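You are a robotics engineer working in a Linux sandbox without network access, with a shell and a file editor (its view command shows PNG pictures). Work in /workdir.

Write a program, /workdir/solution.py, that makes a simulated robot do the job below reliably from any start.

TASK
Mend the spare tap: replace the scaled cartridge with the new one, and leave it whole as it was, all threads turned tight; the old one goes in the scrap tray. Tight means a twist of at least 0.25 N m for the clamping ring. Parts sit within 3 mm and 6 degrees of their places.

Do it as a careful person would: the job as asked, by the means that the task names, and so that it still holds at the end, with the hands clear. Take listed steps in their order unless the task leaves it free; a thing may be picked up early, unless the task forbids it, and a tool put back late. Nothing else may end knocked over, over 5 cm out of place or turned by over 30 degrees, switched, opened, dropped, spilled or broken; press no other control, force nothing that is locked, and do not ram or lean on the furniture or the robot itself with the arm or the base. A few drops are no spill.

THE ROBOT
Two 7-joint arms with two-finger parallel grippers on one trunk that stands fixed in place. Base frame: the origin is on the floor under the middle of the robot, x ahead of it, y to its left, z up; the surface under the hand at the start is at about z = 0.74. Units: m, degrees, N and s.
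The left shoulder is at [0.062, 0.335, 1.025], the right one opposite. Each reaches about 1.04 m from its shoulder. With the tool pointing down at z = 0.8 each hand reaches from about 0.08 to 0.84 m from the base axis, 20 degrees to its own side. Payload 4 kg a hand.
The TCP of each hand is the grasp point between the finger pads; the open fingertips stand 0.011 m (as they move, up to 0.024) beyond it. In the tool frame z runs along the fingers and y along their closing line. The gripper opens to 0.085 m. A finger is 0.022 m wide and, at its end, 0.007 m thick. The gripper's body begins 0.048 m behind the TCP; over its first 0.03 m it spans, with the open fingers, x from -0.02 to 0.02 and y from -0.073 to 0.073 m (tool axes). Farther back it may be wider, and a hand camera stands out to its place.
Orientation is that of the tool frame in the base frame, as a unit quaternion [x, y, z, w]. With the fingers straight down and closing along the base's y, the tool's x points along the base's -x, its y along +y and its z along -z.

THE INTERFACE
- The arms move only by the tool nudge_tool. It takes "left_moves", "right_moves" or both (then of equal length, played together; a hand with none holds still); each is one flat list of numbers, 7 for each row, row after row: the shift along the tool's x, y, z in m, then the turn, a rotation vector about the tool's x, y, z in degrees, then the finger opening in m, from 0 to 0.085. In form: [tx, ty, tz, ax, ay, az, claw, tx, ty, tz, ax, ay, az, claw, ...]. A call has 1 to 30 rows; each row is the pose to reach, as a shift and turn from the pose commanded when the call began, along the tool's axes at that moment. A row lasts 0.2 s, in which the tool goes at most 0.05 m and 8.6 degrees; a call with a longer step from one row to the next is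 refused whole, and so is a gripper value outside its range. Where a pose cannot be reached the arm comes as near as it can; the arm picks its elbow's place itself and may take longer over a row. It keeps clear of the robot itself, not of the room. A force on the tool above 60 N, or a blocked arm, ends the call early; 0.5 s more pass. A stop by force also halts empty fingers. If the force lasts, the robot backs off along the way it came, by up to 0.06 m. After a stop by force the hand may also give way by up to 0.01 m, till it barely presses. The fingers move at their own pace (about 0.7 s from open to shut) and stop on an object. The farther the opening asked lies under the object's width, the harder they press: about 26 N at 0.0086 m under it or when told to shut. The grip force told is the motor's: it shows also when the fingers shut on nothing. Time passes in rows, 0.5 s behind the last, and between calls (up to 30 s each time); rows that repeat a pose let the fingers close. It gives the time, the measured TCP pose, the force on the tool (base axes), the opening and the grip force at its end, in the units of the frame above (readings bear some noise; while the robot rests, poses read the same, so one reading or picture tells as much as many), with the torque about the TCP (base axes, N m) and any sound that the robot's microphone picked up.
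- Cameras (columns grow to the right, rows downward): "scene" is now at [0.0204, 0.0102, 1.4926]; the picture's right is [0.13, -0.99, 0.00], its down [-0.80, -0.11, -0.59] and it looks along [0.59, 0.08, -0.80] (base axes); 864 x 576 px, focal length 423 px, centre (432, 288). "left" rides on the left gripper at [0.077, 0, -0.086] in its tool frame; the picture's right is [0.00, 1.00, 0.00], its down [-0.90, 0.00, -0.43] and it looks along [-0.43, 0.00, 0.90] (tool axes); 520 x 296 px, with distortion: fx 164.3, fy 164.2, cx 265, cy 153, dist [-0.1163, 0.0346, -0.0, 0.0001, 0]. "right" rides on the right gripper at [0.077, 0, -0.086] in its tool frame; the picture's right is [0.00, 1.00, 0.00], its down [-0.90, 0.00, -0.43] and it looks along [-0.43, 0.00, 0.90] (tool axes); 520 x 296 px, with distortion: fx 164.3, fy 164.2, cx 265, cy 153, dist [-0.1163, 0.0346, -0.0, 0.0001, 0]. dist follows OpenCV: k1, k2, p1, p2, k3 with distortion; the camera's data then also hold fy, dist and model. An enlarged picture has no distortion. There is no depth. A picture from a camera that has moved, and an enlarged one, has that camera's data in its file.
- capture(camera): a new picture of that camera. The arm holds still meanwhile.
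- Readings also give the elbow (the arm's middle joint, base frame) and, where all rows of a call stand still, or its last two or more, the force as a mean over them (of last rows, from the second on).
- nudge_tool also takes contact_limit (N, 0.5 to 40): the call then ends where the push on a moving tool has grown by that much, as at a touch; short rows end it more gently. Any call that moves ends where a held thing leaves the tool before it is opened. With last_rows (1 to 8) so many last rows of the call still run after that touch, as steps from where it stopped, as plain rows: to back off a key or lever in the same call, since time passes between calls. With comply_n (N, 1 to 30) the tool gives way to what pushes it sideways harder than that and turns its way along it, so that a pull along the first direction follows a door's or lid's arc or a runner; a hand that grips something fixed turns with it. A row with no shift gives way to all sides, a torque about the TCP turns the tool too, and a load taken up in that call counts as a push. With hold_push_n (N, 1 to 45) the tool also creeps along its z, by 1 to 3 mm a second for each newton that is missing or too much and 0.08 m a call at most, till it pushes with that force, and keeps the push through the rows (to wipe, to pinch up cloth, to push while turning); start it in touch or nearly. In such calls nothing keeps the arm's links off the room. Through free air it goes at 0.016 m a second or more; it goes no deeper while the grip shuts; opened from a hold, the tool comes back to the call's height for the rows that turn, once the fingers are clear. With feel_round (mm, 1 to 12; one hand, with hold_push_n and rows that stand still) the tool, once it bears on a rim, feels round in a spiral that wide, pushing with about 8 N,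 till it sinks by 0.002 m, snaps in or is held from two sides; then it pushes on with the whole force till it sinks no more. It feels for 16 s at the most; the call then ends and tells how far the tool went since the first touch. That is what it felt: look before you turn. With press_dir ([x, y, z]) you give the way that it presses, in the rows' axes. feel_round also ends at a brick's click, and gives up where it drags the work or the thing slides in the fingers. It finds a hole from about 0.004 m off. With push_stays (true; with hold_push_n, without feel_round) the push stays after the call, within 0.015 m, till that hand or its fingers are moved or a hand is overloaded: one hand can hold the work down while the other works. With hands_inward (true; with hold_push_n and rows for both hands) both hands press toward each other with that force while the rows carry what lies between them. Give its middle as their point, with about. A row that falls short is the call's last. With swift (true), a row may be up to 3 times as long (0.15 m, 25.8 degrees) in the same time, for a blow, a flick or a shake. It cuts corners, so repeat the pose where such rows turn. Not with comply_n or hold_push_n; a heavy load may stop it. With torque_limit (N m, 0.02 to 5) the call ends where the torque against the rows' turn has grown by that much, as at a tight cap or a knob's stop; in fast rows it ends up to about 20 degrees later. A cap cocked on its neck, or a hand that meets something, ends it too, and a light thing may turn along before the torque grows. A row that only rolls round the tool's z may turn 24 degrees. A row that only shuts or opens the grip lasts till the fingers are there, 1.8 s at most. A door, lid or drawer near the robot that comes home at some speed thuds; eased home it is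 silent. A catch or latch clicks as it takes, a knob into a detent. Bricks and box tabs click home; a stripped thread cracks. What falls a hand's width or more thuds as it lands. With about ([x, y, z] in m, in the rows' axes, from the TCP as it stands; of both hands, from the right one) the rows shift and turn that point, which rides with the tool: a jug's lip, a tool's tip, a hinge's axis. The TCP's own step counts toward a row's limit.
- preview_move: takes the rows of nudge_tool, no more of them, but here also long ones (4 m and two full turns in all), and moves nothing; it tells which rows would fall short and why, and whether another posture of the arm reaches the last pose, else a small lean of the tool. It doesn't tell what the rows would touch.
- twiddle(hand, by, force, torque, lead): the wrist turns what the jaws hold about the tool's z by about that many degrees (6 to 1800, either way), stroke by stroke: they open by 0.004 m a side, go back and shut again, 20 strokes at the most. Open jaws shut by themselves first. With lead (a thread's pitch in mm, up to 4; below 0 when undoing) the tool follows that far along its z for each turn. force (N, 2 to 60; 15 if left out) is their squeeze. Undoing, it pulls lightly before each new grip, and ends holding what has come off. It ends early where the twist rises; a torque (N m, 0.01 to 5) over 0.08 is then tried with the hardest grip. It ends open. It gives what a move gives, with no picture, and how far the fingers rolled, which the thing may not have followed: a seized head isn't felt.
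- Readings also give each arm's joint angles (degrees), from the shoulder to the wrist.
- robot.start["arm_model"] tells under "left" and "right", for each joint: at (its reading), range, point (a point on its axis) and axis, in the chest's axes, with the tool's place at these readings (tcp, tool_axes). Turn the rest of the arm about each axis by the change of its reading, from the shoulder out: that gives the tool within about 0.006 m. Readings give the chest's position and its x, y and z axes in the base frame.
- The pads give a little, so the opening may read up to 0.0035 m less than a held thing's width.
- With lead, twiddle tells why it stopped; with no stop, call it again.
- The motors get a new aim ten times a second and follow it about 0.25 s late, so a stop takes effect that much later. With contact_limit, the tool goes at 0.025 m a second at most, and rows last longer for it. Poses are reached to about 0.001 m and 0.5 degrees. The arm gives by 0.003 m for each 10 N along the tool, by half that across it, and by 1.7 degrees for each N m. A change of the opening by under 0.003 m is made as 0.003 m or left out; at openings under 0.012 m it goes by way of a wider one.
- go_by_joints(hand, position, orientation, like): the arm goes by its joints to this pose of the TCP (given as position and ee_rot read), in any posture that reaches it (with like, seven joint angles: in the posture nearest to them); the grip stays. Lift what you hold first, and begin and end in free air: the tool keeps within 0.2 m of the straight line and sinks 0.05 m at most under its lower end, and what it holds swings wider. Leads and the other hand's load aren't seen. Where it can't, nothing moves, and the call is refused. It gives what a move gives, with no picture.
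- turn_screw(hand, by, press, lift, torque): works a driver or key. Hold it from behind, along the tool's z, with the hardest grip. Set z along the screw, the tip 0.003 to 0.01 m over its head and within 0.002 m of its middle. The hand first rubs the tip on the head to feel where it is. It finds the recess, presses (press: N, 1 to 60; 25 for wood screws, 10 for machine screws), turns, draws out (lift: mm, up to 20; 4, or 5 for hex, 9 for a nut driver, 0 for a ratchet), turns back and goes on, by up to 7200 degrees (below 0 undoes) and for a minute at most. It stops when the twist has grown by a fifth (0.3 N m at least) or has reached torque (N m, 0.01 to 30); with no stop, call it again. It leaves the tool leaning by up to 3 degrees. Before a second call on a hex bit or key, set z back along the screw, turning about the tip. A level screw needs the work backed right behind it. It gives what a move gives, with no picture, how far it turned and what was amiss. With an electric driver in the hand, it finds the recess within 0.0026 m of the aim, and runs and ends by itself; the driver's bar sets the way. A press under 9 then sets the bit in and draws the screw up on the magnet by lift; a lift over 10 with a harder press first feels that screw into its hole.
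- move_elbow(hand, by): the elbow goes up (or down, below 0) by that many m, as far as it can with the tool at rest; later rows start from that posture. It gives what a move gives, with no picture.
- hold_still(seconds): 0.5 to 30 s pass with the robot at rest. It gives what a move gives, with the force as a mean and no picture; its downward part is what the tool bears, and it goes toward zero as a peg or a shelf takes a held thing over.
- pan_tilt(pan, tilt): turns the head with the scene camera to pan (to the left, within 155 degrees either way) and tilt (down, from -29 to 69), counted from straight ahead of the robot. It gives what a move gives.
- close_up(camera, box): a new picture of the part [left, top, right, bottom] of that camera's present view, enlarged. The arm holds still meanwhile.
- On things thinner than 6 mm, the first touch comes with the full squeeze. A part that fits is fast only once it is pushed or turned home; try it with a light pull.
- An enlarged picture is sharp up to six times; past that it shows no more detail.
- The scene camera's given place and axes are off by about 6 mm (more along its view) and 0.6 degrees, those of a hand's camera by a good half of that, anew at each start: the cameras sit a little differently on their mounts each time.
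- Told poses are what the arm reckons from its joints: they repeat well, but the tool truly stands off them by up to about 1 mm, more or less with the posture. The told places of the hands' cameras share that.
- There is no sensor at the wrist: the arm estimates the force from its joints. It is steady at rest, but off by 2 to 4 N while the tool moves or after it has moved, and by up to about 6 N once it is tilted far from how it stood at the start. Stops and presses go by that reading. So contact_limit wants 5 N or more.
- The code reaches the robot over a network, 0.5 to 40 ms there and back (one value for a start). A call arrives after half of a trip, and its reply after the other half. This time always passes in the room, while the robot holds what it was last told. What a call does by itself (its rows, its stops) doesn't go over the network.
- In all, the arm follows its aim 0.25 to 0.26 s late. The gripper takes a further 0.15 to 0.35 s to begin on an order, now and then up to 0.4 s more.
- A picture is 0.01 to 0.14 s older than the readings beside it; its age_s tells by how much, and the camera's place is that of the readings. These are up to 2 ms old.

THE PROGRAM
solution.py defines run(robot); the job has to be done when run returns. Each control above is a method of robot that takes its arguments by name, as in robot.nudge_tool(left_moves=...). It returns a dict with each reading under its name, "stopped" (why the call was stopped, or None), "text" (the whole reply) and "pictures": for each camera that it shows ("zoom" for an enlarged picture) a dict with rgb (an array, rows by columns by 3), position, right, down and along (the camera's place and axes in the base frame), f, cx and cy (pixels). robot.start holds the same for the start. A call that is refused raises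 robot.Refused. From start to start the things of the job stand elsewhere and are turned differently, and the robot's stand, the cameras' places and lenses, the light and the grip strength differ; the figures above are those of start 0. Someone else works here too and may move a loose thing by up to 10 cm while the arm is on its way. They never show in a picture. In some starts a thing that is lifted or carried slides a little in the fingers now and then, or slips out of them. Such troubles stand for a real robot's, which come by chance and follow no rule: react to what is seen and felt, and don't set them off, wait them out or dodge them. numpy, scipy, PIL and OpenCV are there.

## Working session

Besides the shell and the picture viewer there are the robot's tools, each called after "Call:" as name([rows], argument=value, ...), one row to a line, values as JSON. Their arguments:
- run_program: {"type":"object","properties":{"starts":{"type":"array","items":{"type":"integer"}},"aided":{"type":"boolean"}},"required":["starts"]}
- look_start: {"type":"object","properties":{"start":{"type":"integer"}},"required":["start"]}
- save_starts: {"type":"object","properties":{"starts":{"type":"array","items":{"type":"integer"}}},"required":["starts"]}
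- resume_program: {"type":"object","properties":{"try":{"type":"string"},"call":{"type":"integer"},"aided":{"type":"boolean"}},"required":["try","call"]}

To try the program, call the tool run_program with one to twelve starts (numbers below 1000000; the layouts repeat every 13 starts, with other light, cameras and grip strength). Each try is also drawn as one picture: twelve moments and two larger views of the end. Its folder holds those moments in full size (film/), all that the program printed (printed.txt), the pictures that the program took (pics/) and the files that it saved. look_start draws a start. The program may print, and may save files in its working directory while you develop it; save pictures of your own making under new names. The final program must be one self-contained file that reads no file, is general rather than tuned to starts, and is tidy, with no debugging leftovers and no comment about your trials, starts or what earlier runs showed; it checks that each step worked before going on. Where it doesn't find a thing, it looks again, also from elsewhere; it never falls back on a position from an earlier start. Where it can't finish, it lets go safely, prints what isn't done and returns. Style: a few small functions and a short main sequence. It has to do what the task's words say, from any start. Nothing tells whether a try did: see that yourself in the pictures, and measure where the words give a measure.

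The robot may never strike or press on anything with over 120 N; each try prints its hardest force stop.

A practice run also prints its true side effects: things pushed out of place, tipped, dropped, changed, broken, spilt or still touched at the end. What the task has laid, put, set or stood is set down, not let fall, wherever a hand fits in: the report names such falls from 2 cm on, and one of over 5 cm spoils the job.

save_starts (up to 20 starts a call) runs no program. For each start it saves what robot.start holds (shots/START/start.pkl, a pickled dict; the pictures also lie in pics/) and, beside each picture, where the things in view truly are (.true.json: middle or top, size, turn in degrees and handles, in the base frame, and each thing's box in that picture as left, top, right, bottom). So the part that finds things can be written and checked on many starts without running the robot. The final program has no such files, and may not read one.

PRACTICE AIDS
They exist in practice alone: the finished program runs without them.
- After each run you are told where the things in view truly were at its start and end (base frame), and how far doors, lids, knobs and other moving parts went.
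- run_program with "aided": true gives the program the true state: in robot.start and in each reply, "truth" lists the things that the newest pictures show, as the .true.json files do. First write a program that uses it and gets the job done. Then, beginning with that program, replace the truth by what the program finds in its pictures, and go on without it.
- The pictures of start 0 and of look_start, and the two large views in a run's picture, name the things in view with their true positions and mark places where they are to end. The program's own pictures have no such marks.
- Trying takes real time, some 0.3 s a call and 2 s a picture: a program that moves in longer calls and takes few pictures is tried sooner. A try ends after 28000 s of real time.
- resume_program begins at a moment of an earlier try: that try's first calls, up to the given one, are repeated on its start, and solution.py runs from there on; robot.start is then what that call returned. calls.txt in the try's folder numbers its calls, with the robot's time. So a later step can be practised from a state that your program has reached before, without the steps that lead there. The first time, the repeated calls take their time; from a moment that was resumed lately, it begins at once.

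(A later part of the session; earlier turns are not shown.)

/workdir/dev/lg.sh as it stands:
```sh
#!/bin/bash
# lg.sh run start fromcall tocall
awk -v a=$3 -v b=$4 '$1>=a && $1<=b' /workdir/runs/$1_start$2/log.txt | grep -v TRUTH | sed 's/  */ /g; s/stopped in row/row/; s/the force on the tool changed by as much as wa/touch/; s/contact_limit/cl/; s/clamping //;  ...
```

```bash
cd /workdir; cat src/g_handle.py src/z_dev.py
```

```text
# ------------------------------------------------------------------ picking up and setting down

LEAN = 63


def top_grips(part):
    """Ways to hold a standing part from above: (the hand's pose in the part's frame, width, price)."""
    return [(pose((0, 0, part.tips + fingertips(part.width)), heading) @ FLIP, part.width, 0)
            for heading in np.arange(0, 360, 360 / part.faces)]


def any_grips(part):
    """All ways to pinch the part as it lies, the hand pointing more or less down.
    Those are cheapest that hold well, lean little and let it be set down upright."""
    for frame, length, width, faces in part.pinches:
        line, shut, ajar = np.linspace((0, 0, 0), (0, 0, length), 20), hand_shape(width + 0.002), hand_shape(width + 0.009)
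        for turn, slope in itertools.product(np.arange(0, 360, 360 / faces), range(0, 360, 15)):
            way = pose(heading=turn) @ pose(tilt=(0, slope, 0))
            lean = 180 - tilt_of(part.pose @ frame @ way)
            if lean > LEAN or abs((part.pose @ frame @ way)[2, 1]) > 0.5:
                continue
            for along, bite in itertools.product(np.arange(-0.009, length + 0.01, 0.004), (0.004, 0.009)):
                tips = up(along) @ way @ up(bite)
                x, _, z = apply(inv(tips), line).T
                held, grip = length * np.mean((abs(x) < 0.009) & (-0.03 < z) & (z < -0.003)), frame @ tips @ up(-fingertips(width))
                if held > 0.004 and apply(part.pose @ grip, shut[1])[:, 2].min() > part.foot(part.pose) + 0.001 \
                        and room(shut[0], grip, part.skin) > -0.0005 and room(ajar[0], grip, part.skin) > 0.0025:
                    weak = 20000 * max(0, 0.012 - held) + 12000 * (0.009 - bite) + 2000 * norm((frame @ tips)[:3, 3] - part.heavy)
                    yield grip, width, weak + 4 * lean + landing(part, grip, width)[0]


def landing(part, grip, width):
    """(price, pose) of the most nearly upright way in which a part can be set down from this grip."""
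    hands, corners = part.stands @ grip, np.concatenate([s.corners for s in hand_shape(round(width, 3))[0]])
    tilts, leans = np.degrees(np.arccos(np.clip([part.stands[:, 2, 2], -hands[:, 2, 2]], -1, 1)))
    free = (leans < LEAN) & (abs(hands[:, 2, 1]) < 0.5) & ((corners @ hands[:, 2, :3].T + hands[:, 2, 3]).min(0) > 0.0005)
    prices = np.where(free, 5 * tilts + 600 * (tilts // 75) + 2 * leans, np.inf)
    return prices.min(), part.stands[prices.argmin()]


def way_out(hand):
    """Shifts that take a hand back along its fingers and then up."""
    return [pose((0, 0, rise) - back * hand[:3, 2]) for back, rise in ((0, 0), (0.015, 0), (0.03, 0), (0.045, 0), (0.045, 0.03), (0.045, 0.06))]


def crowding(obstacles, hand, width, opening):
    """How near the hand, open or shut, comes to other things on its way to a pose, as a price; infinite if it touches them."""
    solids, least = hand_shape(round(width, 3))[0][:6] + hand_shape(round(opening, 3))[0], 0.02
    for shift in way_out(hand):
        least = min(least, room(solids, shift @ hand, obstacles))
        if least < 0.002:
            return np.inf
    return 8000 * (0.02 - least)


def best_grip(job, arms, part, grips, goal=None):
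    """The handiest (arm, grip, width, opening) that brings the part out freely and, if given, to a goal; or None."""
    obstacles, best, choice = job.obstacles(part, part.foot(part.pose) + 0.004).data, np.inf, None
    apart = np.min([s.distance(apply(inv(part.pose), obstacles)) for s in part.solids], 0) > 0.002
    beside = obstacles[apart & (not job.on_axis(part))]
    options = [(price + extra + 400 * (arm is not job.arm), arm, grip, width, width + play)
               for (grip, width, price), arm, (play, extra) in itertools.product(grips, arms, ((0.02, 0), (0.009, 80)))]
    for price, arm, grip, width, opening in sorted(options, key=lambda option: option[0]):
        hand = part.pose @ grip
        if price < best:
            price += sum(map(arm.strain, [hand, hand @ up(-0.045)] + ([] if goal is None else [goal @ grip]))) / 2
        if price < best:
            price += crowding(obstacles, hand, width, opening)
        if price < best and all(room(part.solids, shift @ part.pose, beside) > -0.002 for shift in way_out(hand)):
            best, choice = price, (arm, grip, width, opening)
    return choice


def pick(job, part, arm, grip, width, opening):
    """Look once more from close by, then move in and close on the part."""
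    thing = job.tap if part in job.fitted else part
    arm.opening = round(opening, 3)
    for _ in range(3):
        travel(job, arm, part.pose @ grip @ up(-0.04))
        before = part.pose
        confirm(job, look_at(job, arm, thing), thing)
        if gap(before, part.pose) < 0.006:
            break
    arm.move(part.pose @ grip @ up(-0.035))
    arm.feel(part.pose @ grip, 8)
    short = (inv(part.pose @ grip) @ arm.pose)[2, 3] < -0.004
    if not short:
        arm.grip(0)
    if short or abs(arm.read("width") - width) > 0.004:
        thing.lost = True
        arm.let_go()
        raise Mishap(f"the fingers missed the {part.name}")
    hold = inv(arm.pose) @ part.pose
    arm.part, arm.held_width, arm.stand = part, arm.read("width"), landing(part, grip, width)[1]
    arm.hold = pose((0, -(hold @ grip)[1, 3], 0)) @ hold
    return arm


def free_spot(job, arm, attitude):
    """A pose for the held part on the table before the board, turned any way and clear of everything else; or None."""
    part, obstacles, ranked = arm.part, job.obstacles(arm.part, job.table + 0.006), []
    for spot in apply(job.board.pose, grid(np.arange(-0.27, 0.28, 0.03), (-0.2, -0.25))):
        handy = max(job.arm.strain(job.arm.over(spot + (0, 0, height))) for height in (0.02, 0.12))
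        for heading in range(0, 360, 30) if all(norm(spot - taken) > 0.06 for taken in job.taken) else ():
            m = part.rested(pose(spot, heading) @ attitude, job.table)
            price = min(handy, 1000) + 1000 * (gap(m, job.tap.pose) + 0.3 * gap(m, part.pose))
            ranked.append((price + sum(arm.strain(up(rise) @ m @ inv(arm.hold)) for rise in (0, 0.04)) / 2, m))
    ranked = sorted((r for r in ranked if r[0] < np.inf), key=lambda r: r[0])
    for space, (_, m) in itertools.product((0.036, 0.015), ranked):
        if clearance(obstacles, apply(m, part.skin)) > space and \
                crowding(obstacles.data, m @ inv(arm.hold), arm.held_width, arm.held_width + 0.02) < 80:
            return m


def set_down(job, arm, goal):
    """Lower the held part till it stands, and let go."""
    part, hand = arm.part, goal @ inv(arm.hold)
    travel(job, arm, up(0.022) @ hand)
    for _ in range(2):
        if arm.pose[2, 3] > hand[2, 3] + 0.003:
            arm.feel(up(-0.008) @ hand)
    log(f"set down {part.name} high {arm.pose[2, 3] - hand[2, 3]:.4f}")  #dev
    if gap(arm.pose, hand) > 0.006 or arm.pose[2, 3] > hand[2, 3] + 0.018:
        job.taken.append(goal[:3, 3])
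        raise Mishap(f"the {part.name} did not get down to its place")
    part.pose, part.lost = up(goal[2, 3] - part.pose[2, 3]) @ part.pose, tilt_of(goal) > 8
    arm.let_go()


def park(job, arm):
    """Set the held part down on a free spot: as upright as the grip allows, or else as it is."""
    for attitude in (arm.stand, pose(-arm.part.pose[:3, 3]) @ arm.part.pose):
        if (spot := free_spot(job, arm, attitude)) is not None:
            return set_down(job, arm, spot)
    raise Stuck(f"there is no free place for the {arm.part.name}")


def fetch(job, wanted):
    """Bring a part that has fallen over or is hard to get at into the open, turning it toward upright.
    If no hand can get at it, a part that lies next to it is moved."""
    near = [part for part in job.parts if part not in job.fitted and not part.lost and norm(part.place() - wanted.place()) < 0.1]
    for part in sorted(near, key=lambda part: norm(part.place() - wanted.place())):
        if choice := best_grip(job, job.arms, part, any_grips(part)):
            arm = pick(job, part, *choice)
            if arm.feel(arm.pose @ up(-0.045), 10):
                arm.let_go()
            else:
                park(job, arm)
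            part.lost = True
            return
    raise Stuck(f"no hand can get at the {wanted.name}")


def locate(job):
    """Look for whatever has been lost sight of."""
    for thing in (job.tap, job.tray, *job.parts):
        if thing.lost and thing not in job.fitted:
            search(job, thing)


def lay_ready(job, part, goal=None, taker=None):
    """Bring the part to stand where a hand, by default the working one, can take it from above; gives that grip."""
    for _ in range(7):
        for arm in job.arms:
            if arm.part:
                park(job, arm)
        locate(job)
        if tilt_of(part.pose) < 8:
            if part is job.new and goal is not None:
                find_lug(job, part)
            if choice := best_grip(job, [taker or job.arm], part, top_grips(part), goal):
                return choice
        fetch(job, part)
    raise Stuck(f"the {part.name} could not be stood up")




# ---- development logging
import time, pickle, traceback
np.set_printoptions(precision=4, suppress=True, linewidth=170)
LOG, FITS, STATE = [], [], {"truth": {}, "t": 0, "calls": 0, "t0": time.time(), "pic": 0}
NAMES = {"lever": "mixer lever", "shroud": "domed shroud", "tap": "spare tap"}
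def log(text, loud=False):
    line = f"{STATE['calls']:4d} {STATE['t']:6.1f} {text}"
    with open("log.txt", "a") as f: f.write(line + "\n")
    if loud: print(line)
class Spy:
    def __init__(s, robot): s._r = robot
    def __getattr__(s, name):
        a = getattr(s._r, name)
        if name in ("start", "Refused"): return a
        def call(**kw):
            r = a(**kw); STATE["calls"] += 1; STATE["t"] = r.get("time", STATE["t"])
            if "pictures" in r and r["pictures"]:
                STATE["pic"] = STATE["calls"] + 1
                STATE["truth"] = {t["name"]: t for t in r.get("truth", [])}
            return r
        return call
def log_move(arm, goal, options):
    r = arm.job.reply; m = arm.pose
    extra = [l[:100] for l in r["text"].split("\n") if not l.startswith(("left_", "right_", "chest", "head", "time")) and "joints allow" not in l]
    err = (m[:3, 3] - goal[:3, 3]) * 1000 if goal[2, 3] > 0.1 else ""
    log(f"   {arm.side[0]} p={m[:3, 3]} h={heading_of(m):.1f} tilt={180 - tilt_of(m):.1f} err={err if isinstance(err, str) else err.round(1)} F={arm.read('wrist_force')} Tz={arm.read('wrist_torque')[2]} w={arm.read('width')} wr={arm.wrist:.0f} q56={arm.read('joint angles')[4]:.0f},{arm.read('joint angles')[5]:.0f} {options or ''} {extra or ''}")
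def log_fit(job, pictures, thing, match, m, share, args=None):
    picture = pictures[-1]
    t = STATE["truth"].get(NAMES.get(thing.name, thing.name)); text = ""
    if t and "centre" in t:
        solids = thing.solids
        pts = apply(m, np.concatenate([s.corners for s in solids])); mid = (pts.min(0) + pts.max(0)) / 2
        if thing.name == "tap": mid = apply(m, np.array([0.033, 0, 0.064]))
        text = f"TRUE {t['centre']} yaw {t.get('yaw')} tilt {t.get('tilt')} err={((mid - t['centre']) * 1000).round(1)}"
    log(f"FIT {len(FITS)} {thing.name} match={match:.2f} col={share:.2f} p={m[:3, 3]} h={heading_of(m):.1f} tilt={tilt_of(m):.1f} {text}")
    if thing.name == "tap": log("TRUTH " + "; ".join(f"{n[:7]} {v.get('centre')} y{v.get('yaw')} t{v.get('tilt')}" for n, v in STATE["truth"].items() if n in ("clamping ring", "new cartridge")))
    pts, *_ = picture.outline(job.shape(thing), m)
    FITS.append(dict(name=thing.name, match=match, pose=m, camera=picture.camera, call=picture.call, told=picture.told, all=STATE["truth"], px=picture.pixels(pts).astype(np.complex64), truth=t,
                     fitted={p.name: s for p, s in job.fitted.items()}, hands=[(a.pose, a.read("width"), a.part and a.part.name) for a in job.arms]))
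    FITS[-1].update(views=[(p.call, p.camera, p.pixels(p.outline(job.shape(thing), m)[0]).astype(np.complex64), p.holder) for p in pictures], things={t.name: t.pose for t in job.things if not t.lost})
    with open("fits.pkl", "ab") as f: pickle.dump(FITS[-1:], f)
    FITS[-1] = dict(match=match, pose=m, name=thing.name)
def log_pads(arm, picture, pads, match, m):
    d = inv(arm.pose) @ m
    log(f"FIT {len(FITS)} PADS {arm.side} match={match:.2f} shift {(d[:3, 3] * 1000).round(2)} turn {Rotation.from_matrix(d[:3, :3]).as_rotvec(degrees=True).round(2)}")
    FITS.append(dict(name="pads", match=match, pose=m, camera=picture.camera, call=picture.call, told=picture.told, px=picture.pixels(picture.outline(pads, m)[0]), hands=[(arm.pose, 0.085, None)], args=None, fitted={}))
    with open("fits.pkl", "ab") as f: pickle.dump(FITS[-1:], f)
def log_lug(job, pictures, thing, m, lug):
    log(f"LUG {[round(float(np.mean([p.colour(thing.colour, apply(m @ pose(heading=h), lug)).mean() for p in pictures])), 2) for h in range(0, 360, 90)]} heading {heading_of(m):.1f} TRUE {STATE['truth'].get(thing.name, {}).get('yaw')}-90")
def log_find(job, pictures, thing, place, found):
    t = STATE["truth"].get(NAMES.get(thing.name, thing.name)); m = found[1]
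    log(f"FOUND {thing.name} views {len(pictures)} at {place} match {found[0]:.2f} " + ("" if m is None else f"{apply(m, thing.middle)} tilt {tilt_of(m):.0f}") + (f" TRUE {t['centre']} tilt {t.get('tilt')}" if t else ""))
    with open("finds.pkl", "ab") as f: pickle.dump([dict(name=thing.name, place=place, found=found, truth=t, all=STATE["truth"], call=STATE["calls"], views=[(p.call, p.camera, None, p.holder) for p in pictures],
        fitted={p.name: s for p, s in job.fitted.items()}, things={t.name: t.pose for t in job.things if not t.lost})], f)
def log_hold(arm, m):
    d = inv(arm.pose) @ m @ inv(arm.hold); new = inv(arm.pose) @ m
    log(f"HOLD {arm.part.name} shift {((new[:3, 3] - arm.hold[:3, 3]) * 1000).round(1)} turn {Rotation.from_matrix(d[:3, :3]).as_rotvec(degrees=True).round(1)} now {(new[:3, 3] * 1000).round(1)}")
def log_step(job, step):
    log(f"STEP {step[0].__name__} {step[1].name if len(step) > 1 else ''} real {time.time() - STATE['t0']:.0f}")
def log_mishap(job, mishap):
    log(f"MISHAP {mishap}", True)
def log_end(job):
    log(f"END real {time.time() - STATE['t0']:.0f}", True)
def log_changes(job, before, now, change):
    im = (np.exp(now) - 20).clip(0, 255).astype(np.uint8)[..., ::-1].copy(); im[..., 2][change > 0] = 255
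    cv2.imwrite(f"change_{STATE['calls']}.jpg", im)
DROP = 0
def inject(job, arm, poses):
    """practice only: open the fingers on the way, to practise finding and righting a fallen part"""
    if "rng" not in STATE:
        STATE["rng"], STATE["dropped"] = np.random.default_rng(int(job.robot.start["pictures"]["scene"]["rgb"].sum()) + SEED), []
    rng = STATE["rng"]
    if not arm.part or len(poses) < 8 or arm.part.name in STATE["dropped"] or rng.random() >= DROP or (ONLY and ONLY not in arm.part.name): return
    STATE["dropped"].append(arm.part.name)
    k = min(int(rng.integers(2, 8)), len(poses) - 3); held, part = arm.opening, arm.part
    poses = list(poses[:k + 4])
    if rng.random() < TILT:
        poses = poses[:k + 1]; top = up(0.04) @ poses[-1]; a = rng.uniform(0, 2 * np.pi); t = rng.uniform(30, 60)
        poses += [up(0.02) @ poses[-1]] + [changed(top, np.array([0, 0, 0, s * np.cos(a), s * np.sin(a), 0])) for s in np.linspace(0, t, 10)]
        k = len(poses); poses += [poses[-1]] * 4
    rows = [inv(poses[0]) @ m for m in poses[1:]]
    moves = [float(v) for i, m in enumerate(rows) for v in (*m[:3, 3], *Rotation.from_matrix(m[:3, :3]).as_rotvec(degrees=True), 0.0 if i < k - 1 else arm.held_width + 0.012)]
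    job.reply = job.robot.nudge_tool(**{f"{arm.side}_moves": moves})
    part.pose, part.lost = arm.pose @ arm.hold, True
    arm.grip(arm.held_width + 0.02)
    raise Mishap(f"INJECTED drop of the {part.name}")
SEED, ONLY, TILT = 1, "", 0

TORTURE = "22221"
def true_now(job, part):
    job.robot.capture(camera="scene"); t = STATE["truth"].get(NAMES.get(part.name, part.name), {})
    return f"{t.get('centre')} yaw {t.get('yaw')} tilt {t.get('tilt')}"
def drop(job, part, rng):
    arm = job.arm
    if part is job.ring and part in job.fitted: unscrew(job, part)
    if not arm.part: pick(job, part, *lay_ready(job, part))
    if part in job.fitted: del job.fitted[part]; arm.move(up(0.02) @ arm.pose, 0.006)
    a = rng.uniform(np.pi * 0.45, np.pi * 1.55); way = np.array([np.cos(a), np.sin(a), 0]); r = rng.uniform(0.0, 0.11)
    top = job.tap.pose[:3, 3] + (0, 0, 0.185 if part not in (job.old, job.new) else 0.145)
    start = pose(top + way * (r - 0.025), heading_of(part.pose)) @ inv(arm.hold)
    if arm.strain(start) == np.inf: start = arm.over(start[:3, 3])
    travel(job, arm, start)
    speed = rng.uniform(0.008, 0.025); tilt = rng.normal(0, 3, 3) * (1, 1, 0) * (rng.random() < 0.6)
    rows = [inv(arm.pose) @ changed(arm.pose, np.array([*(way * speed * k * 1000), *(tilt.clip(-5, 5) * k)])) for k in range(1, 5)]
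    moves = [float(v) for i, m in enumerate(rows) for v in (*m[:3, 3], *Rotation.from_matrix(m[:3, :3]).as_rotvec(degrees=True), arm.held_width + 0.012)]
    job.reply = job.robot.nudge_tool(**{f"{arm.side}_moves": moves})
    part.pose, part.lost = arm.pose @ arm.hold, True
    arm.grip(arm.held_width + 0.02)
def torture(job):
    rng = np.random.default_rng(int(job.robot.start["pictures"]["scene"]["rgb"].sum()) + SEED)
    attempt(job, survey); attempt(job, measure_tap); attempt(job, lay_ready, job.new, job.tap.pose)
    for part, count in zip(job.parts, TORTURE):
        try:
            for n in range(int(count)):
                attempt(job, drop, part, rng); rest(job, job.arm); t0 = STATE["t"]
                log(f"DROPPED {part.name} {true_now(job, part)}", True)
                attempt(job, lay_ready, part)
                log(f"READY {part.name} after {STATE['t'] - t0:.0f} s at {part.place()} tilt {tilt_of(part.pose):.0f}; true {true_now(job, part)}", True)
            if part is job.ring: attempt(job, unscrew, part)
            if part is job.old: attempt(job, scrap, part)
            elif part is not job.new:
                if not job.arm.part and not job.on_axis(part): attempt(job, lambda job: pick(job, part, *lay_ready(job, part)))
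                attempt(job, take_off, part)
        except Stuck as reason:
            log(f"FAILED {part.name}: {reason}; true {true_now(job, part)}", True)
            if job.busy: job.busy.let_go()
            break
    log_end(job)
```

```bash
cd /workdir; cat src/h_steps.py
```

```text
# ------------------------------------------------------------------ the steps

PITCH, THREAD, STROKE = 0.0015, 1110, 155


def take_off(job, part):
    """Pull a part off the tap and stand it on the table."""
    arm = job.arm
    if not arm.part:
        locate(job)
        if not job.on_axis(part):
            return
        pick(job, part, *lay_ready(job, part))
    if part in job.fitted:
        del job.fitted[part]
        arm.move(up(0.02) @ arm.pose, 0.006)
    park(job, arm)


def stroke_start(job, wrist):
    """Open the fingers, roll back to that wrist angle and take the ring again, on the tap's axis."""
    arm, ring = job.arm, job.ring
    arm.grip(ring.width + 0.014)
    arm.roll(wrist - arm.wrist)
    confirm(job, look_at(job, arm, job.tap), job.tap)
    goal = arm.over(ring.pose[:3, 3] + (0, 0, fingertips(ring.width) + 0.002), heading_of(arm.pose))
    for _ in range(3):
        if norm(arm.pose[:3, 3] - goal[:3, 3]) > 0.0007:
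            arm.move(goal)
    arm.grip(0)
    if abs(arm.read("width") - ring.width) > 0.003:
        raise Mishap("the fingers missed the ring")


def turn_ring(job, angle, **options):
    """Roll the hand with the ring. Gives how far it went and whether something stopped it."""
    arm, ring = job.arm, job.ring
    start = heading_of(arm.pose)
    stopped = arm.roll(angle, **options)
    turned = (start - heading_of(arm.pose) + 15 * np.sign(angle)) % (360 * np.sign(angle)) - 15 * np.sign(angle)
    height = np.clip(job.fitted[ring][2, 3] - turned / 360 * PITCH, ring.seat, ring.seat + THREAD / 360 * PITCH)
    job.fitted[ring] = up(height)
    log(f"turned {turned:.0f} stopped {stopped} ring z {height - ring.seat:.4f}")  #dev
    return turned, stopped


def unscrew(job, ring):
    """Undo the ring till it lifts freely; it stays in the hand."""
    arm, undone = job.arm, 0
    if ring not in job.fitted:
        return
    pick(job, ring, *lay_ready(job, ring))
    arm.part = None
    while undone < 2.5 * THREAD:
        arm.move(up(0.0015) @ arm.pose)
        undone -= turn_ring(job, -STROKE - arm.wrist)[0]
        if undone > THREAD + 20:
            arm.part, arm.hold = ring, inv(arm.pose) @ job.tap.pose @ job.fitted.pop(ring)
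            if not arm.feel(up(0.008) @ arm.pose):
                return
            note_fitted(job, ring, THREAD / 360 * PITCH)
        stroke_start(job, STROKE)
    raise Stuck("the clamping ring does not come off")


def tray_spot(job):
    """An arm that reaches into the tray, and the spot nearest to the tray's middle that it reaches."""
    spots = apply(job.tray.pose, np.array(sorted(grid(*[np.linspace(-0.024, 0.024, 9)] * 2), key=norm)) + (0, 0, 0.004))
    for arm, spot in itertools.product([job.arm, *job.arms], spots):
        if norm(arm.stretch(spot + (0, 0, 0.115))) < 0.728:
            return arm, spot
    raise Stuck("the scrap tray is out of reach")


def scrap(job, part):
    """Set the old cartridge down in the tray."""
    locate(job)
    arm, spot = tray_spot(job)
    if arm is not job.arm:
        take_off(job, part)
    if not arm.part:
        if job.in_tray(part) and not best_grip(job, job.arms, part, any_grips(part)):
            return
        pick(job, part, *lay_ready(job, part, taker=arm))
    job.fitted.pop(part, None)
    travel(job, arm, pose(spot + (0, 0, 0.04), heading_of(part.pose)) @ inv(arm.hold))
    confirm(job, look_at(job, arm, job.tray), job.tray, 0.024)
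    other, spot = tray_spot(job)
    if other is not arm:
        raise Mishap("the tray is out of this hand's reach")
    set_down(job, arm, pose(spot, heading_of(part.pose)))
    confirm(job, look_at(job, arm, part), part)
    if not job.in_tray(part):
        raise Mishap(f"the {part.name} is not in the tray")


def sight(job, arm):
    """With a part over the tap, measure how it sits in the hand and where the tap is."""
    part, picture = arm.part, look_at(job, arm, job.tap)
    pads = arm.pose @ up(0.012)
    guesses = [changed(part.pose, np.array([0, 0, z, 0, tilt, 0]), pads) for z in (0, 4, 8) for tilt in (0, 10, -10)]
    match, m = judge(job, [picture], part, guesses, 0.003, IN_HAND, frame=pads)
    log_hold(arm, m)  #dev
    if match > SEEN:
        part.pose, arm.hold = m, inv(arm.pose) @ m
    confirm(job, picture, job.tap)
    return match > SEEN


def put_on(job, part, proud):
    """Lower a part onto the tap till it rests, at most so far above its seat; it stays in the hand."""
    arm, tap = job.arm, job.tap

    def hand(height):
        heading = heading_of(part.pose if part is job.ring else tap.pose)
        return pose(apply(tap.pose, np.array([0, 0, part.seat + height])), heading) @ inv(arm.hold)

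    def too_high():
        log(f"put_on {part.name} high {arm.pose[2, 3] - hand(0)[2, 3]:.4f} off {arm.pose[:2, 3] - hand(0)[:2, 3]}")  #dev
        return arm.pose[2, 3] - hand(0)[2, 3] > proud

    locate(job)
    if not arm.part:
        pick(job, part, *lay_ready(job, part, None if part is job.ring else tap.pose))
    travel(job, arm, hand(part.entry + 0.014))
    if not sight(job, arm) or tilt_of(arm.hold @ FLIP) > 6:
        park(job, arm)
        part.lost = True
        raise Mishap(f"the {part.name} sat askew in the hand")
    arm.line_up(hand(part.entry + 0.003))
    arm.feel(hand(-0.003))
    if too_high():
        arm.stay(2, hold_push_n=10, feel_round=3)
    if too_high():
        park(job, arm)
        part.lost = True
        raise Mishap(f"the {part.name} did not go on")


def note_fitted(job, part, height=0.0):
    job.fitted[part] = up(part.seat + height)
    job.note(job.tap, job.tap.pose)


def insert(job, part):
    put_on(job, part, 0.004)
    job.arm.let_go()
    note_fitted(job, part)


def press_on(job, part, opening):
    """Put a push-fit part on, and press on its top with the fingertips till it snaps home."""
    arm, job.snapped = job.arm, False
    put_on(job, part, 0.006)
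    arm.let_go()
    top = apply(job.tap.pose, np.array([0, 0, part.seat + part.skin[:, 2].max() + fingertips(opening)]))
    hand = arm.over(top, heading_of(arm.pose))
    arm.grip(opening)
    arm.move(up(0.012) @ hand)
    arm.feel(up(-0.003) @ hand)
    for force in (33, 45):
        log(f"press {part.name} high {arm.pose[2, 3] - hand[2, 3]:.4f} snapped {job.snapped}")  #dev
        arm.stay(6, hold_push_n=force)
        if job.snapped:
            break
    arm.move(up(0.049) @ arm.pose, 0.05)
    if not job.snapped:
        raise Mishap(f"the {part.name} did not snap home")
    note_fitted(job, part)


def twists(arm, count):
    """The torques read while the hand turns on clockwise in very small steps."""
    for _ in range(count):
        arm.roll(1.5)
        yield arm.read("wrist_torque")[2]


def tighten(arm, idle):
    """Turn on while the ring resists. Tells whether it bears a twist well above the one asked for."""
    felt = []
    for twist in twists(arm, 20):
        felt.append(twist - idle)
        if felt[-1] > 0.62 or len(felt) > 3 and not 0.1 < np.mean(felt[-3:]) < 0.35:
            break
    return felt[-1] > 0.62 or np.mean(felt[-3:]) >= 0.35


def turn_till_tight(job, ring):
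    """Screw the ring down, slowly for the last part. Tells whether it got tight."""
    arm, idle = job.arm, None
    for _ in range(2 * THREAD // 270):
        stroke_start(job, -STROKE)
        arm.move(up(-0.0025) @ arm.pose)
        if idle is None:
            idle = np.mean(list(twists(arm, 4)))
            log(f"idle {idle:.2f} grip {arm.read('gripper_force')}")  #dev
        for _ in range(4):
            left, fast = STROKE - arm.wrist, (job.fitted[ring][2, 3] - ring.seat) / PITCH * 360 - 150
            if left < 25:
                break
            _, stopped = turn_ring(job, min(left, fast) if fast > 25 else left, step=20 if fast > 25 else 6, torque_limit=0.3)
            if stopped and tighten(arm, idle):
                return True
    return False


def screw_on(job, ring):
    if ring in job.fitted:
        pick(job, ring, *lay_ready(job, ring))
    else:
        put_on(job, ring, 0.0085)
        note_fitted(job, ring, THREAD / 360 * PITCH)
    tight = turn_till_tight(job, ring)
    job.arm.let_go()
    log(f"tight {tight} ring z {job.fitted[ring][2, 3] - ring.seat:.4f}")  #dev
    if not tight or job.fitted[ring][2, 3] > ring.seat + 0.001:
        unscrew(job, ring)
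        take_off(job, ring)
        raise Mishap("the ring's thread did not take")
    note_fitted(job, ring)


def inspect(job):
    """See the tap whole, with the lever where it was."""
    arm, lever = job.arm, job.lever
    locate(job)
    arm.opening = WIDE
    travel(job, arm, arm.over(apply(job.tap.pose, np.array([0, 0, 0.21])), heading_of(job.tap.pose)))
    picture = look_at(job, arm, job.tap)
    confirm(job, picture, job.tap)
    seat = lever.pose
    confirm(job, picture, lever)
    log(f"lever off {lever.pose[:3, 3] - seat[:3, 3]} {angle_between(lever.pose, seat):.1f}")  #dev
    if norm(lever.pose[:3, 3] - seat[:3, 3]) > 0.003 or angle_between(lever.pose, seat) > 6:
        raise Stuck("the lever does not sit as it did")


# ------------------------------------------------------------------ the job

def loosen(job):
    """Open a hand that is shut on something fixed."""
    if job.busy and not job.busy.part and not job.busy.opening:
        job.busy.let_go()


def attempt(job, step, *details):
    for _ in range(6):
        try:
            return step(job, *details)
        except (Mishap, job.robot.Refused) as mishap:
            print(f"Trying again: {mishap}.")
            log_mishap(job, mishap)  #dev
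            loosen(job)
    raise Stuck("it went wrong too often")


def withdraw(job):
    """Set down what is still held, and take the hand away."""
    loosen(job)
    if job.busy and job.busy.part:
        park(job, job.busy)
    if job.busy:
        rest(job, job.busy)


def run(robot):
    robot = Spy(robot)  #dev
    job = Job(robot)
    if TORTURE: return torture(job)  #dev
    steps = {"find the things": (survey,),
             "measure the tap": (measure_tap,),
             "stand the new cartridge ready": (lay_ready, job.new),
             "pull off the lever": (take_off, job.lever),
             "pull off the shroud": (take_off, job.shroud),
             "undo the clamping ring": (unscrew, job.ring),
             "lay the ring aside": (take_off, job.ring),
             "put the scaled cartridge in the tray": (scrap, job.old),
             "put in the new cartridge": (insert, job.new),
             "screw the ring tight": (screw_on, job.ring),
             "press on the shroud": (press_on, job.shroud, 0.03),
             "press on the lever": (press_on, job.lever, 0.0),
             "check the tap": (inspect,)}
    try:
        for name in list(steps):
            log_step(job, steps[name])  #dev
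            attempt(job, *steps[name])
            del steps[name]
        print("The tap is mended.")
    except Stuck as reason:
        print(f"Stopped: {reason}. Not done: {'; '.join(steps)}.")
    try:
        attempt(job, withdraw)
    except Stuck as reason:
        print(f"The hand could not be cleared: {reason}.")
    log_end(job)  #dev
```

```bash
cd /workdir/dev; W=230 ./lg.sh 026 41 335 385
```

```text
 335 607.3 r p=[ 0.6539 -0.042 0.94 ] h=167.6 tilt=6.0 err=[0.1 0.1 0.5] F=[2.7, -1.7, 0.6] Tz=-0.03 w=0.068 wr=-140 q56=8,100 
 336 609.6 r p=[ 0.6506 -0.0414 0.9035] h=167.6 tilt=6.0 err=[ 0.3 0.2 -1.2] F=[1.3, 0.3, 2.1] Tz=0.11 w=0.068 wr=-139 q56=8,93 {'cl': 8} 
 337 611.4 r p=[ 0.6506 -0.0413 0.9039] h=167.2 tilt=5.6 err= F=[-0.1, 0.0, 1.0] Tz=0.13 w=0.0475 wr=-139 q56=8,92 
 338 614.3 r p=[ 0.6545 -0.0421 0.9485] h=167.2 tilt=5.6 err=[-0.5 -0.2 -0.2] F=[-0.7, 0.4, -3.6] Tz=0.02 w=0.0475 wr=-140 q56=8,102 {'cl': 10} 
 339 618.4 r p=[ 0.4586 -0.1788 0.7964] h=105.0 tilt=15.1 err=[-0.1 0.6 0.3] F=[0.1, -0.4, 0.5] Tz=0.15 w=0.0475 wr=-65 q56=13,40 
 340 620.9 r p=[ 0.4589 -0.1801 0.7663] h=104.7 tilt=15.3 err=[ 0.2 -0.7 8.2] F=[-0.5, -0.8, 2.4] Tz=0.23 w=0.0475 wr=-64 q56=13,35 {'cl': 6} ['row 10 (right hand): touchs asked; the commanded']
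 340 620.9 set down ring high 0.0002
 341 622.0 r p=[ 0.4589 -0.1801 0.7663] h=104.7 tilt=15.3 err= F=[-0.2, -0.8, 2.1] Tz=0.22 w=0.068 wr=-64 q56=13,35 
 342 622.9 r p=[ 0.4561 -0.168 0.8104] h=104.7 tilt=15.2 err=[0.3 0.7 0.7] F=[0.8, -0.8, 1.1] Tz=0.09 w=0.068 wr=-64 q56=12,42 
 343 627.0 r p=[ 0.3594 -0.3312 1.0838] h=59.9 tilt=0.2 err=[-0.6 -1.2 -1.2] F=[0.6, -0.8, -1.8] Tz=0.04 w=0.068 wr=-60 q56=1,80 
 344 627.0 CHANGE [ 0.4495 -0.174 0.7545] 0.78
 345 630.3 r p=[ 0.4106 -0.2405 0.9743] h=60.0 tilt=0.2 err=[-0.5 -0. -0.2] F=[0.2, -0.7, 0.7] Tz=0.09 w=0.0847 wr=-50 q56=-4,61 
 348 634.1 r p=[ 0.4498 -0.0669 0.9742] h=90.2 tilt=0.4 err=[ 0.3 0.5 -0.3] F=[-0.7, -0.1, 0.0] Tz=0.07 w=0.0847 wr=-60 q56=-4,68 
 351 638.0 r p=[ 0.5417 -0.1209 0.9748] h=30.0 tilt=0.2 err=[-0.1 -0.2 0.3] F=[0.1, -0.6, 0.4] Tz=0.16 w=0.0847 wr=-17 q56=-13,74 
 353 639.0 FIT 107 ring match=0.80 col=0.67 p=[ 0.4594 -0.1821 0.7395] h=0.2 tilt=0.0 TRUE [0.46, -0.182, 0.747] yaw 33.0 tilt 0 err=[-0.6 -0.1 -0. ]
 353 639.0 FIT 108 ring match=0.82 col=0.67 p=[ 0.4592 -0.1825 0.7389] h=0.5 tilt=1.3 TRUE [0.46, -0.182, 0.747] yaw 33.0 tilt 0 err=[-0.7 -0.4 -0.6]
 353 639.0 FIT 109 ring match=0.12 col=0.57 p=[ 0.4603 -0.158 0.7626] h=93.1 tilt=90.0 TRUE [0.46, -0.182, 0.747] yaw 33.0 tilt 0 err=[ 0.7 16.5 15.6]
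 353 639.0 FIT 110 ring match=0.20 col=0.40 p=[ 0.4585 -0.1644 0.7632] h=-87.8 tilt=105.2 TRUE [0.46, -0.182, 0.747] yaw 33.0 tilt 0 err=[-1. 10.3 14.2]
 353 639.0 FIT 111 ring match=0.50 col=0.69 p=[ 0.4594 -0.1822 0.7545] h=-179.9 tilt=180.0 TRUE [0.46, -0.182, 0.747] yaw 33.0 tilt 0 err=[-0.6 -0.2 -0. ]
 353 639.0 FIT 112 ring match=0.51 col=0.69 p=[ 0.4594 -0.1821 0.7541] h=-179.8 tilt=178.2 TRUE [0.46, -0.182, 0.747] yaw 33.0 tilt 0 err=[-0.5 -0.3 -0.4]
 353 639.0 FOUND ring views 3 at [ 0.4495 -0.174 0.7545] match 0.86 [ 0.4594 -0.1821 0.747 ] tilt 0 TRUE [0.46, -0.182, 0.747] tilt 0
 354 639.0 READY ring after 74 s at [ 0.4594 -0.1821 0.747 ] tilt 0; true [0.46, -0.182, 0.747] yaw 33.0 tilt 0
 355 644.8 r p=[ 0.4592 -0.1813 0.8031] h=90.2 tilt=0.3 err=[-0.2 0.8 0.5] F=[0.4, -0.7, 1.6] Tz=0.09 w=0.068 wr=-75 q56=-5,36 
 357 645.8 FIT 113 ring match=0.60 col=0.08 p=[ 0.4595 -0.182 0.7395] h=0.7 tilt=0.0 TRUE [0.46, -0.182, 0.747] yaw 33.0 tilt 0 err=[-0.5 -0. -0. ]
 357 645.8 MISHAP the ring is not where it was
 358 650.1 r p=[ 0.3608 -0.3316 1.0851] h=60.1 tilt=0.3 err=[ 0.8 -1.6 0.1] F=[0.8, 0.2, -1.1] Tz=-0.01 w=0.068 wr=-60 q56=0,81 
 359 650.1 CHANGE [ 0.4495 -0.174 0.7545] 0.78
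 360 653.5 r p=[ 0.4111 -0.2404 0.9726] h=60.0 tilt=0.6 err=[-0. 0.1 -1.9] F=[0.6, -1.1, 1.7] Tz=0.05 w=0.0847 wr=-49 q56=-2,61 
 363 657.3 r p=[ 0.4496 -0.0669 0.9745] h=89.8 tilt=0.0 err=[0.1 0.5 0. ] F=[-0.8, -1.2, -0.4] Tz=0.09 w=0.0847 wr=-56 q56=-0,67 
 366 661.0 r p=[ 0.542 -0.12 0.9752] h=30.3 tilt=0.1 err=[0.2 0.7 0.7] F=[1.1, 0.0, -0.9] Tz=0.02 w=0.0847 wr=-14 q56=-9,73 
 368 662.0 FIT 114 ring match=0.79 col=0.60 p=[ 0.4593 -0.1822 0.7395] h=0.1 tilt=0.0 TRUE [0.46, -0.182, 0.747] yaw 33.0 tilt 0 err=[-0.7 -0.2 -0. ]
 368 662.0 FIT 115 ring match=0.82 col=0.60 p=[ 0.4592 -0.1827 0.7386] h=0.5 tilt=1.4 TRUE [0.46, -0.182, 0.747] yaw 33.0 tilt 0 err=[-0.8 -0.5 -0.9]
 368 662.0 FIT 116 ring match=0.10 col=0.60 p=[ 0.4654 -0.158 0.7626] h=79.9 tilt=90.0 TRUE [0.46, -0.182, 0.747] yaw 33.0 tilt 0 err=[ 4.1 16.6 15.6]
 368 662.0 FIT 117 ring match=0.49 col=0.62 p=[ 0.4593 -0.1823 0.7545] h=-179.9 tilt=180.0 TRUE [0.46, -0.182, 0.747] yaw 33.0 tilt 0 err=[-0.7 -0.3 -0. ]
 368 662.0 FIT 118 ring match=0.52 col=0.62 p=[ 0.4594 -0.1823 0.7539] h=-179.7 tilt=178.5 TRUE [0.46, -0.182, 0.747] yaw 33.0 tilt 0 err=[-0.7 -0.5 -0.6]
 368 662.0 FOUND ring views 3 at [ 0.4495 -0.174 0.7545] match 0.85 [ 0.4593 -0.1822 0.747 ] tilt 0 TRUE [0.46, -0.182, 0.747] tilt 0
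 369 667.8 r p=[ 0.4598 -0.1828 0.8014] h=90.0 tilt=0.3 err=[ 0.5 -0.6 -1.2] F=[1.3, -0.9, 1.6] Tz=0.12 w=0.068 wr=-71 q56=-1,36 
 371 668.8 FIT 119 ring match=0.60 col=0.13 p=[ 0.4595 -0.1818 0.7395] h=0.0 tilt=0.0 TRUE [0.46, -0.182, 0.747] yaw 33.0 tilt 0 err=[-0.5 0.2 -0. ]
 371 668.8 MISHAP the ring is not where it was
 372 673.1 r p=[ 0.3593 -0.331 1.0843] h=60.3 tilt=0.5 err=[-0.7 -1. -0.7] F=[0.0, -0.3, -0.1] Tz=0.0 w=0.068 wr=-61 q56=0,80 
 373 673.1 CHANGE [ 0.4495 -0.174 0.7545] 0.79
 374 676.4 r p=[ 0.4111 -0.2407 0.9741] h=59.6 tilt=0.5 err=[-0. -0.2 -0.4] F=[-0.4, 0.3, 0.1] Tz=0.18 w=0.0847 wr=-48 q56=-2,61 
 377 680.2 r p=[ 0.4488 -0.0665 0.9732] h=90.1 tilt=0.6 err=[-0.7 0.9 -1.3] F=[-1.0, 0.2, 0.8] Tz=0.01 w=0.0847 wr=-54 q56=2,68 
 380 684.0 r p=[ 0.5422 -0.1206 0.9754] h=30.3 tilt=0.2 err=[0.4 0.1 0.9] F=[-0.4, -1.1, 2.1] Tz=0.04 w=0.0847 wr=-12 q56=-7,73 
 382 685.0 FIT 120 ring match=0.80 col=0.64 p=[ 0.4594 -0.1821 0.7395] h=-0.1 tilt=0.0 TRUE [0.46, -0.182, 0.747] yaw 33.0 tilt 0 err=[-0.6 -0.1 -0. ]
 382 685.0 FIT 121 ring match=0.83 col=0.65 p=[ 0.4593 -0.1826 0.7387] h=-0.1 tilt=1.5 TRUE [0.46, -0.182, 0.747] yaw 33.0 tilt 0 err=[-0.7 -0.4 -0.8]
 382 685.0 FIT 122 ring match=0.11 col=0.58 p=[ 0.4649 -0.1576 0.7626] h=84.0 tilt=90.0 TRUE [0.46, -0.182, 0.747] yaw 33.0 tilt 0 err=[ 4.1 16.9 15.6]
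 382 685.0 FIT 123 ring match=0.18 col=0.51 p=[ 0.4602 -0.1598 0.7627] h=-159.6 tilt=93.9 TRUE [0.46, -0.182, 0.747] yaw 33.0 tilt 0 err=[-0.4 14.7 15.2]
 382 685.0 FIT 124 ring match=0.50 col=0.67 p=[ 0.4594 -0.1822 0.7545] h=180.0 tilt=180.0 TRUE [0.46, -0.182, 0.747] yaw 33.0 tilt 0 err=[-0.6 -0.2 -0. ]
 382 685.0 FIT 125 ring match=0.52 col=0.67 p=[ 0.4594 -0.1821 0.7539] h=-179.9 tilt=178.4 TRUE [0.46, -0.182, 0.747] yaw 33.0 tilt 0 err=[-0.6 -0.3 -0.6]
 382 685.0 FOUND ring views 3 at [ 0.4495 -0.174 0.7545] match 0.87 [ 0.4594 -0.1821 0.747 ] tilt 0 TRUE [0.46, -0.182, 0.747] tilt 0
 383 691.4 r p=[ 0.4594 -0.1812 0.8017] h=89.9 tilt=0.0 err=[ 0. 0.9 -0.9] F=[1.2, -0.9, 1.3] Tz=0.02 w=0.068 wr=-66 q56=4,35 
 385 692.4 FIT 126 ring match=0.59 col=0.10 p=[ 0.4595 -0.1822 0.7395] h=-0.3 tilt=0.0 TRUE [0.46, -0.182, 0.747] yaw 33.0 tilt 0 err=[-0.5 -0.2 -0. ]
 385 692.4 MISHAP the ring is not where it was
```

```bash
cd /workdir/dev; cat vw.py; cat ft.py; OMP_NUM_THREADS=1 python3 vw.py 026:41:113 026:41:107
```

```text
"""vw.py run:start:fit[b|e] ... : crops of all views of a logged fit"""
from vis import *
ims = []; g = None
for a in sys.argv[1:]:
    r, s, k = a.split(":"); run = rundir(f"{r}:{s}"); mode = k[-1]; f = fits(run)[int(k.rstrip("be"))]
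    for call, camera, px, _ in f["views"]:
        raw = cv2.imread(picfile(run, call - 1))
        if not len(px): continue
        c = px.mean(); h = int(max(abs(px - c).max() * float(os.environ.get("M", 1.4)), 20)); z = 150 / h
        M = np.array([[z, 0, 150 - z * c.real], [0, z, 150 - z * c.imag]])
        im = cv2.warpAffine(raw, M, (300, 300), flags=cv2.INTER_CUBIC)
        if mode == "e":
            g = g or full(); e = cv2.warpAffine(np.abs(g["edges_of"](raw[..., ::-1])).astype(np.float32), M, (300, 300), flags=cv2.INTER_NEAREST)[..., None]
            im = (im * (1 - e) + np.array([255, 0, 255]) * e).astype(np.uint8)
        for p in [] if mode == "b" else (px - c) * z + 150 + 150j:
            cv2.circle(im, (int(p.real * 16), int(p.imag * 16)), 12, (0, 255, 0), -1, cv2.LINE_AA, 4)
        cv2.putText(im, f"{a} {f['match']:.2f} r{h}", (4, 14), 0, 0.45, (0, 255, 255), 1, cv2.LINE_AA)
        ims.append(im)
sheet(ims, int(os.environ.get("C", 6)))
"""offline job state + pictures from logs"""
from vis import *
import time, pickle, re
g = full()
for n in ("log", "log_fit", "log_lug"): g[n] = lambda *a, **k: None
class A(g["Arm"]):
    def __init__(s, job, side):
        s.job, s.side, s.sign = job, side, 1 if side == "left" else -1
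        s.shoulder = np.array([0.06, 0.33 * s.sign, 1.025]); s.part = None; s.mount = g["pose"]((0.077, 0, -0.086))
class J(g["Job"]):
    def __init__(s):
        G = g; s.table = 0.74
        s.board, s.tap, s.tray, s.leaflet = G["board"](), G["tap"](), G["tray"](), G["leaflet"]()
        s.lever, s.shroud, s.ring = G["lever"](), G["shroud"](), G["ring"]()
        s.old, s.new = G["cartridge"]("scaled cartridge", "tan"), G["cartridge"]("new cartridge", "blue")
        s.parts = [s.lever, s.shroud, s.ring, s.old, s.new]; s.things = [s.board, s.tap, s.tray, s.leaflet, *s.parts]
        s.by = {t.name: t for t in s.things}; s.arms = [A(s, "left"), A(s, "right")]; s.busy = None
    def set(s, f):
        for t in s.things: t.pose, t.lost = f["things"].get(t.name), t.name not in f["things"]
        s.fitted = {s.by[n]: m for n, m in f["fitted"].items()}; s.table = s.board.pose[2, 3]
        s.arm = min(s.arms, key=lambda arm: max(np.linalg.norm(arm.stretch(s.tap.pose[:3, 3] + (0, 0, 0.21))), np.linalg.norm(arm.stretch(s.tray.pose[:3, 3] + (0, 0, 0.08))) - 0.02))
job = J()
def pic(run, f):
    p = g["Picture"](load(picfile(run, f["call"] - 1))); p.camera = f["camera"]
    h = min(f["hands"], key=lambda h: np.linalg.norm(h[0][:3, 3] - f["camera"][:3, 3]))
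    p.hand = p.screens = g["moved"](h[0], g["hand_shape"](round(max(h[1], 0), 3))[0][:-2])
    return p
def pics(run, f):
    out = []
    for call, camera, _, (hand, width) in f["views"]:
        p = g["Picture"](load(picfile(run, call - 1))); p.camera = camera
        p.hand = p.screens = g["moved"](hand, g["hand_shape"](round(max(width, 0), 3))[0][:-2]); out.append(p)
        for part in job.parts:
            if not part.lost and not job.on_axis(part): p.blank(g["apply"](part.pose, part.skin))
    return out
def finds(run):
    F = []
    with open(run + "/finds.pkl", "rb") as f:
        try:
            while True: F += pickle.load(f)
        except EOFError: return F
def best_at(run, c):
    L = [l.split() for l in open(run + "/log.txt") if " FIT " in l]
    c0 = max(int(l[0]) for l in L if int(l[0]) <= int(c))
    L = [(float(re.search(r"match=([-0-9.]+)", " ".join(l))[1]) * (float(re.search(r"col=([-0-9.]+)", " ".join(l))[1]) > 0.15), l[3]) for l in L if int(l[0]) == c0]
    return fits(run)[int(max(L)[1])]
```

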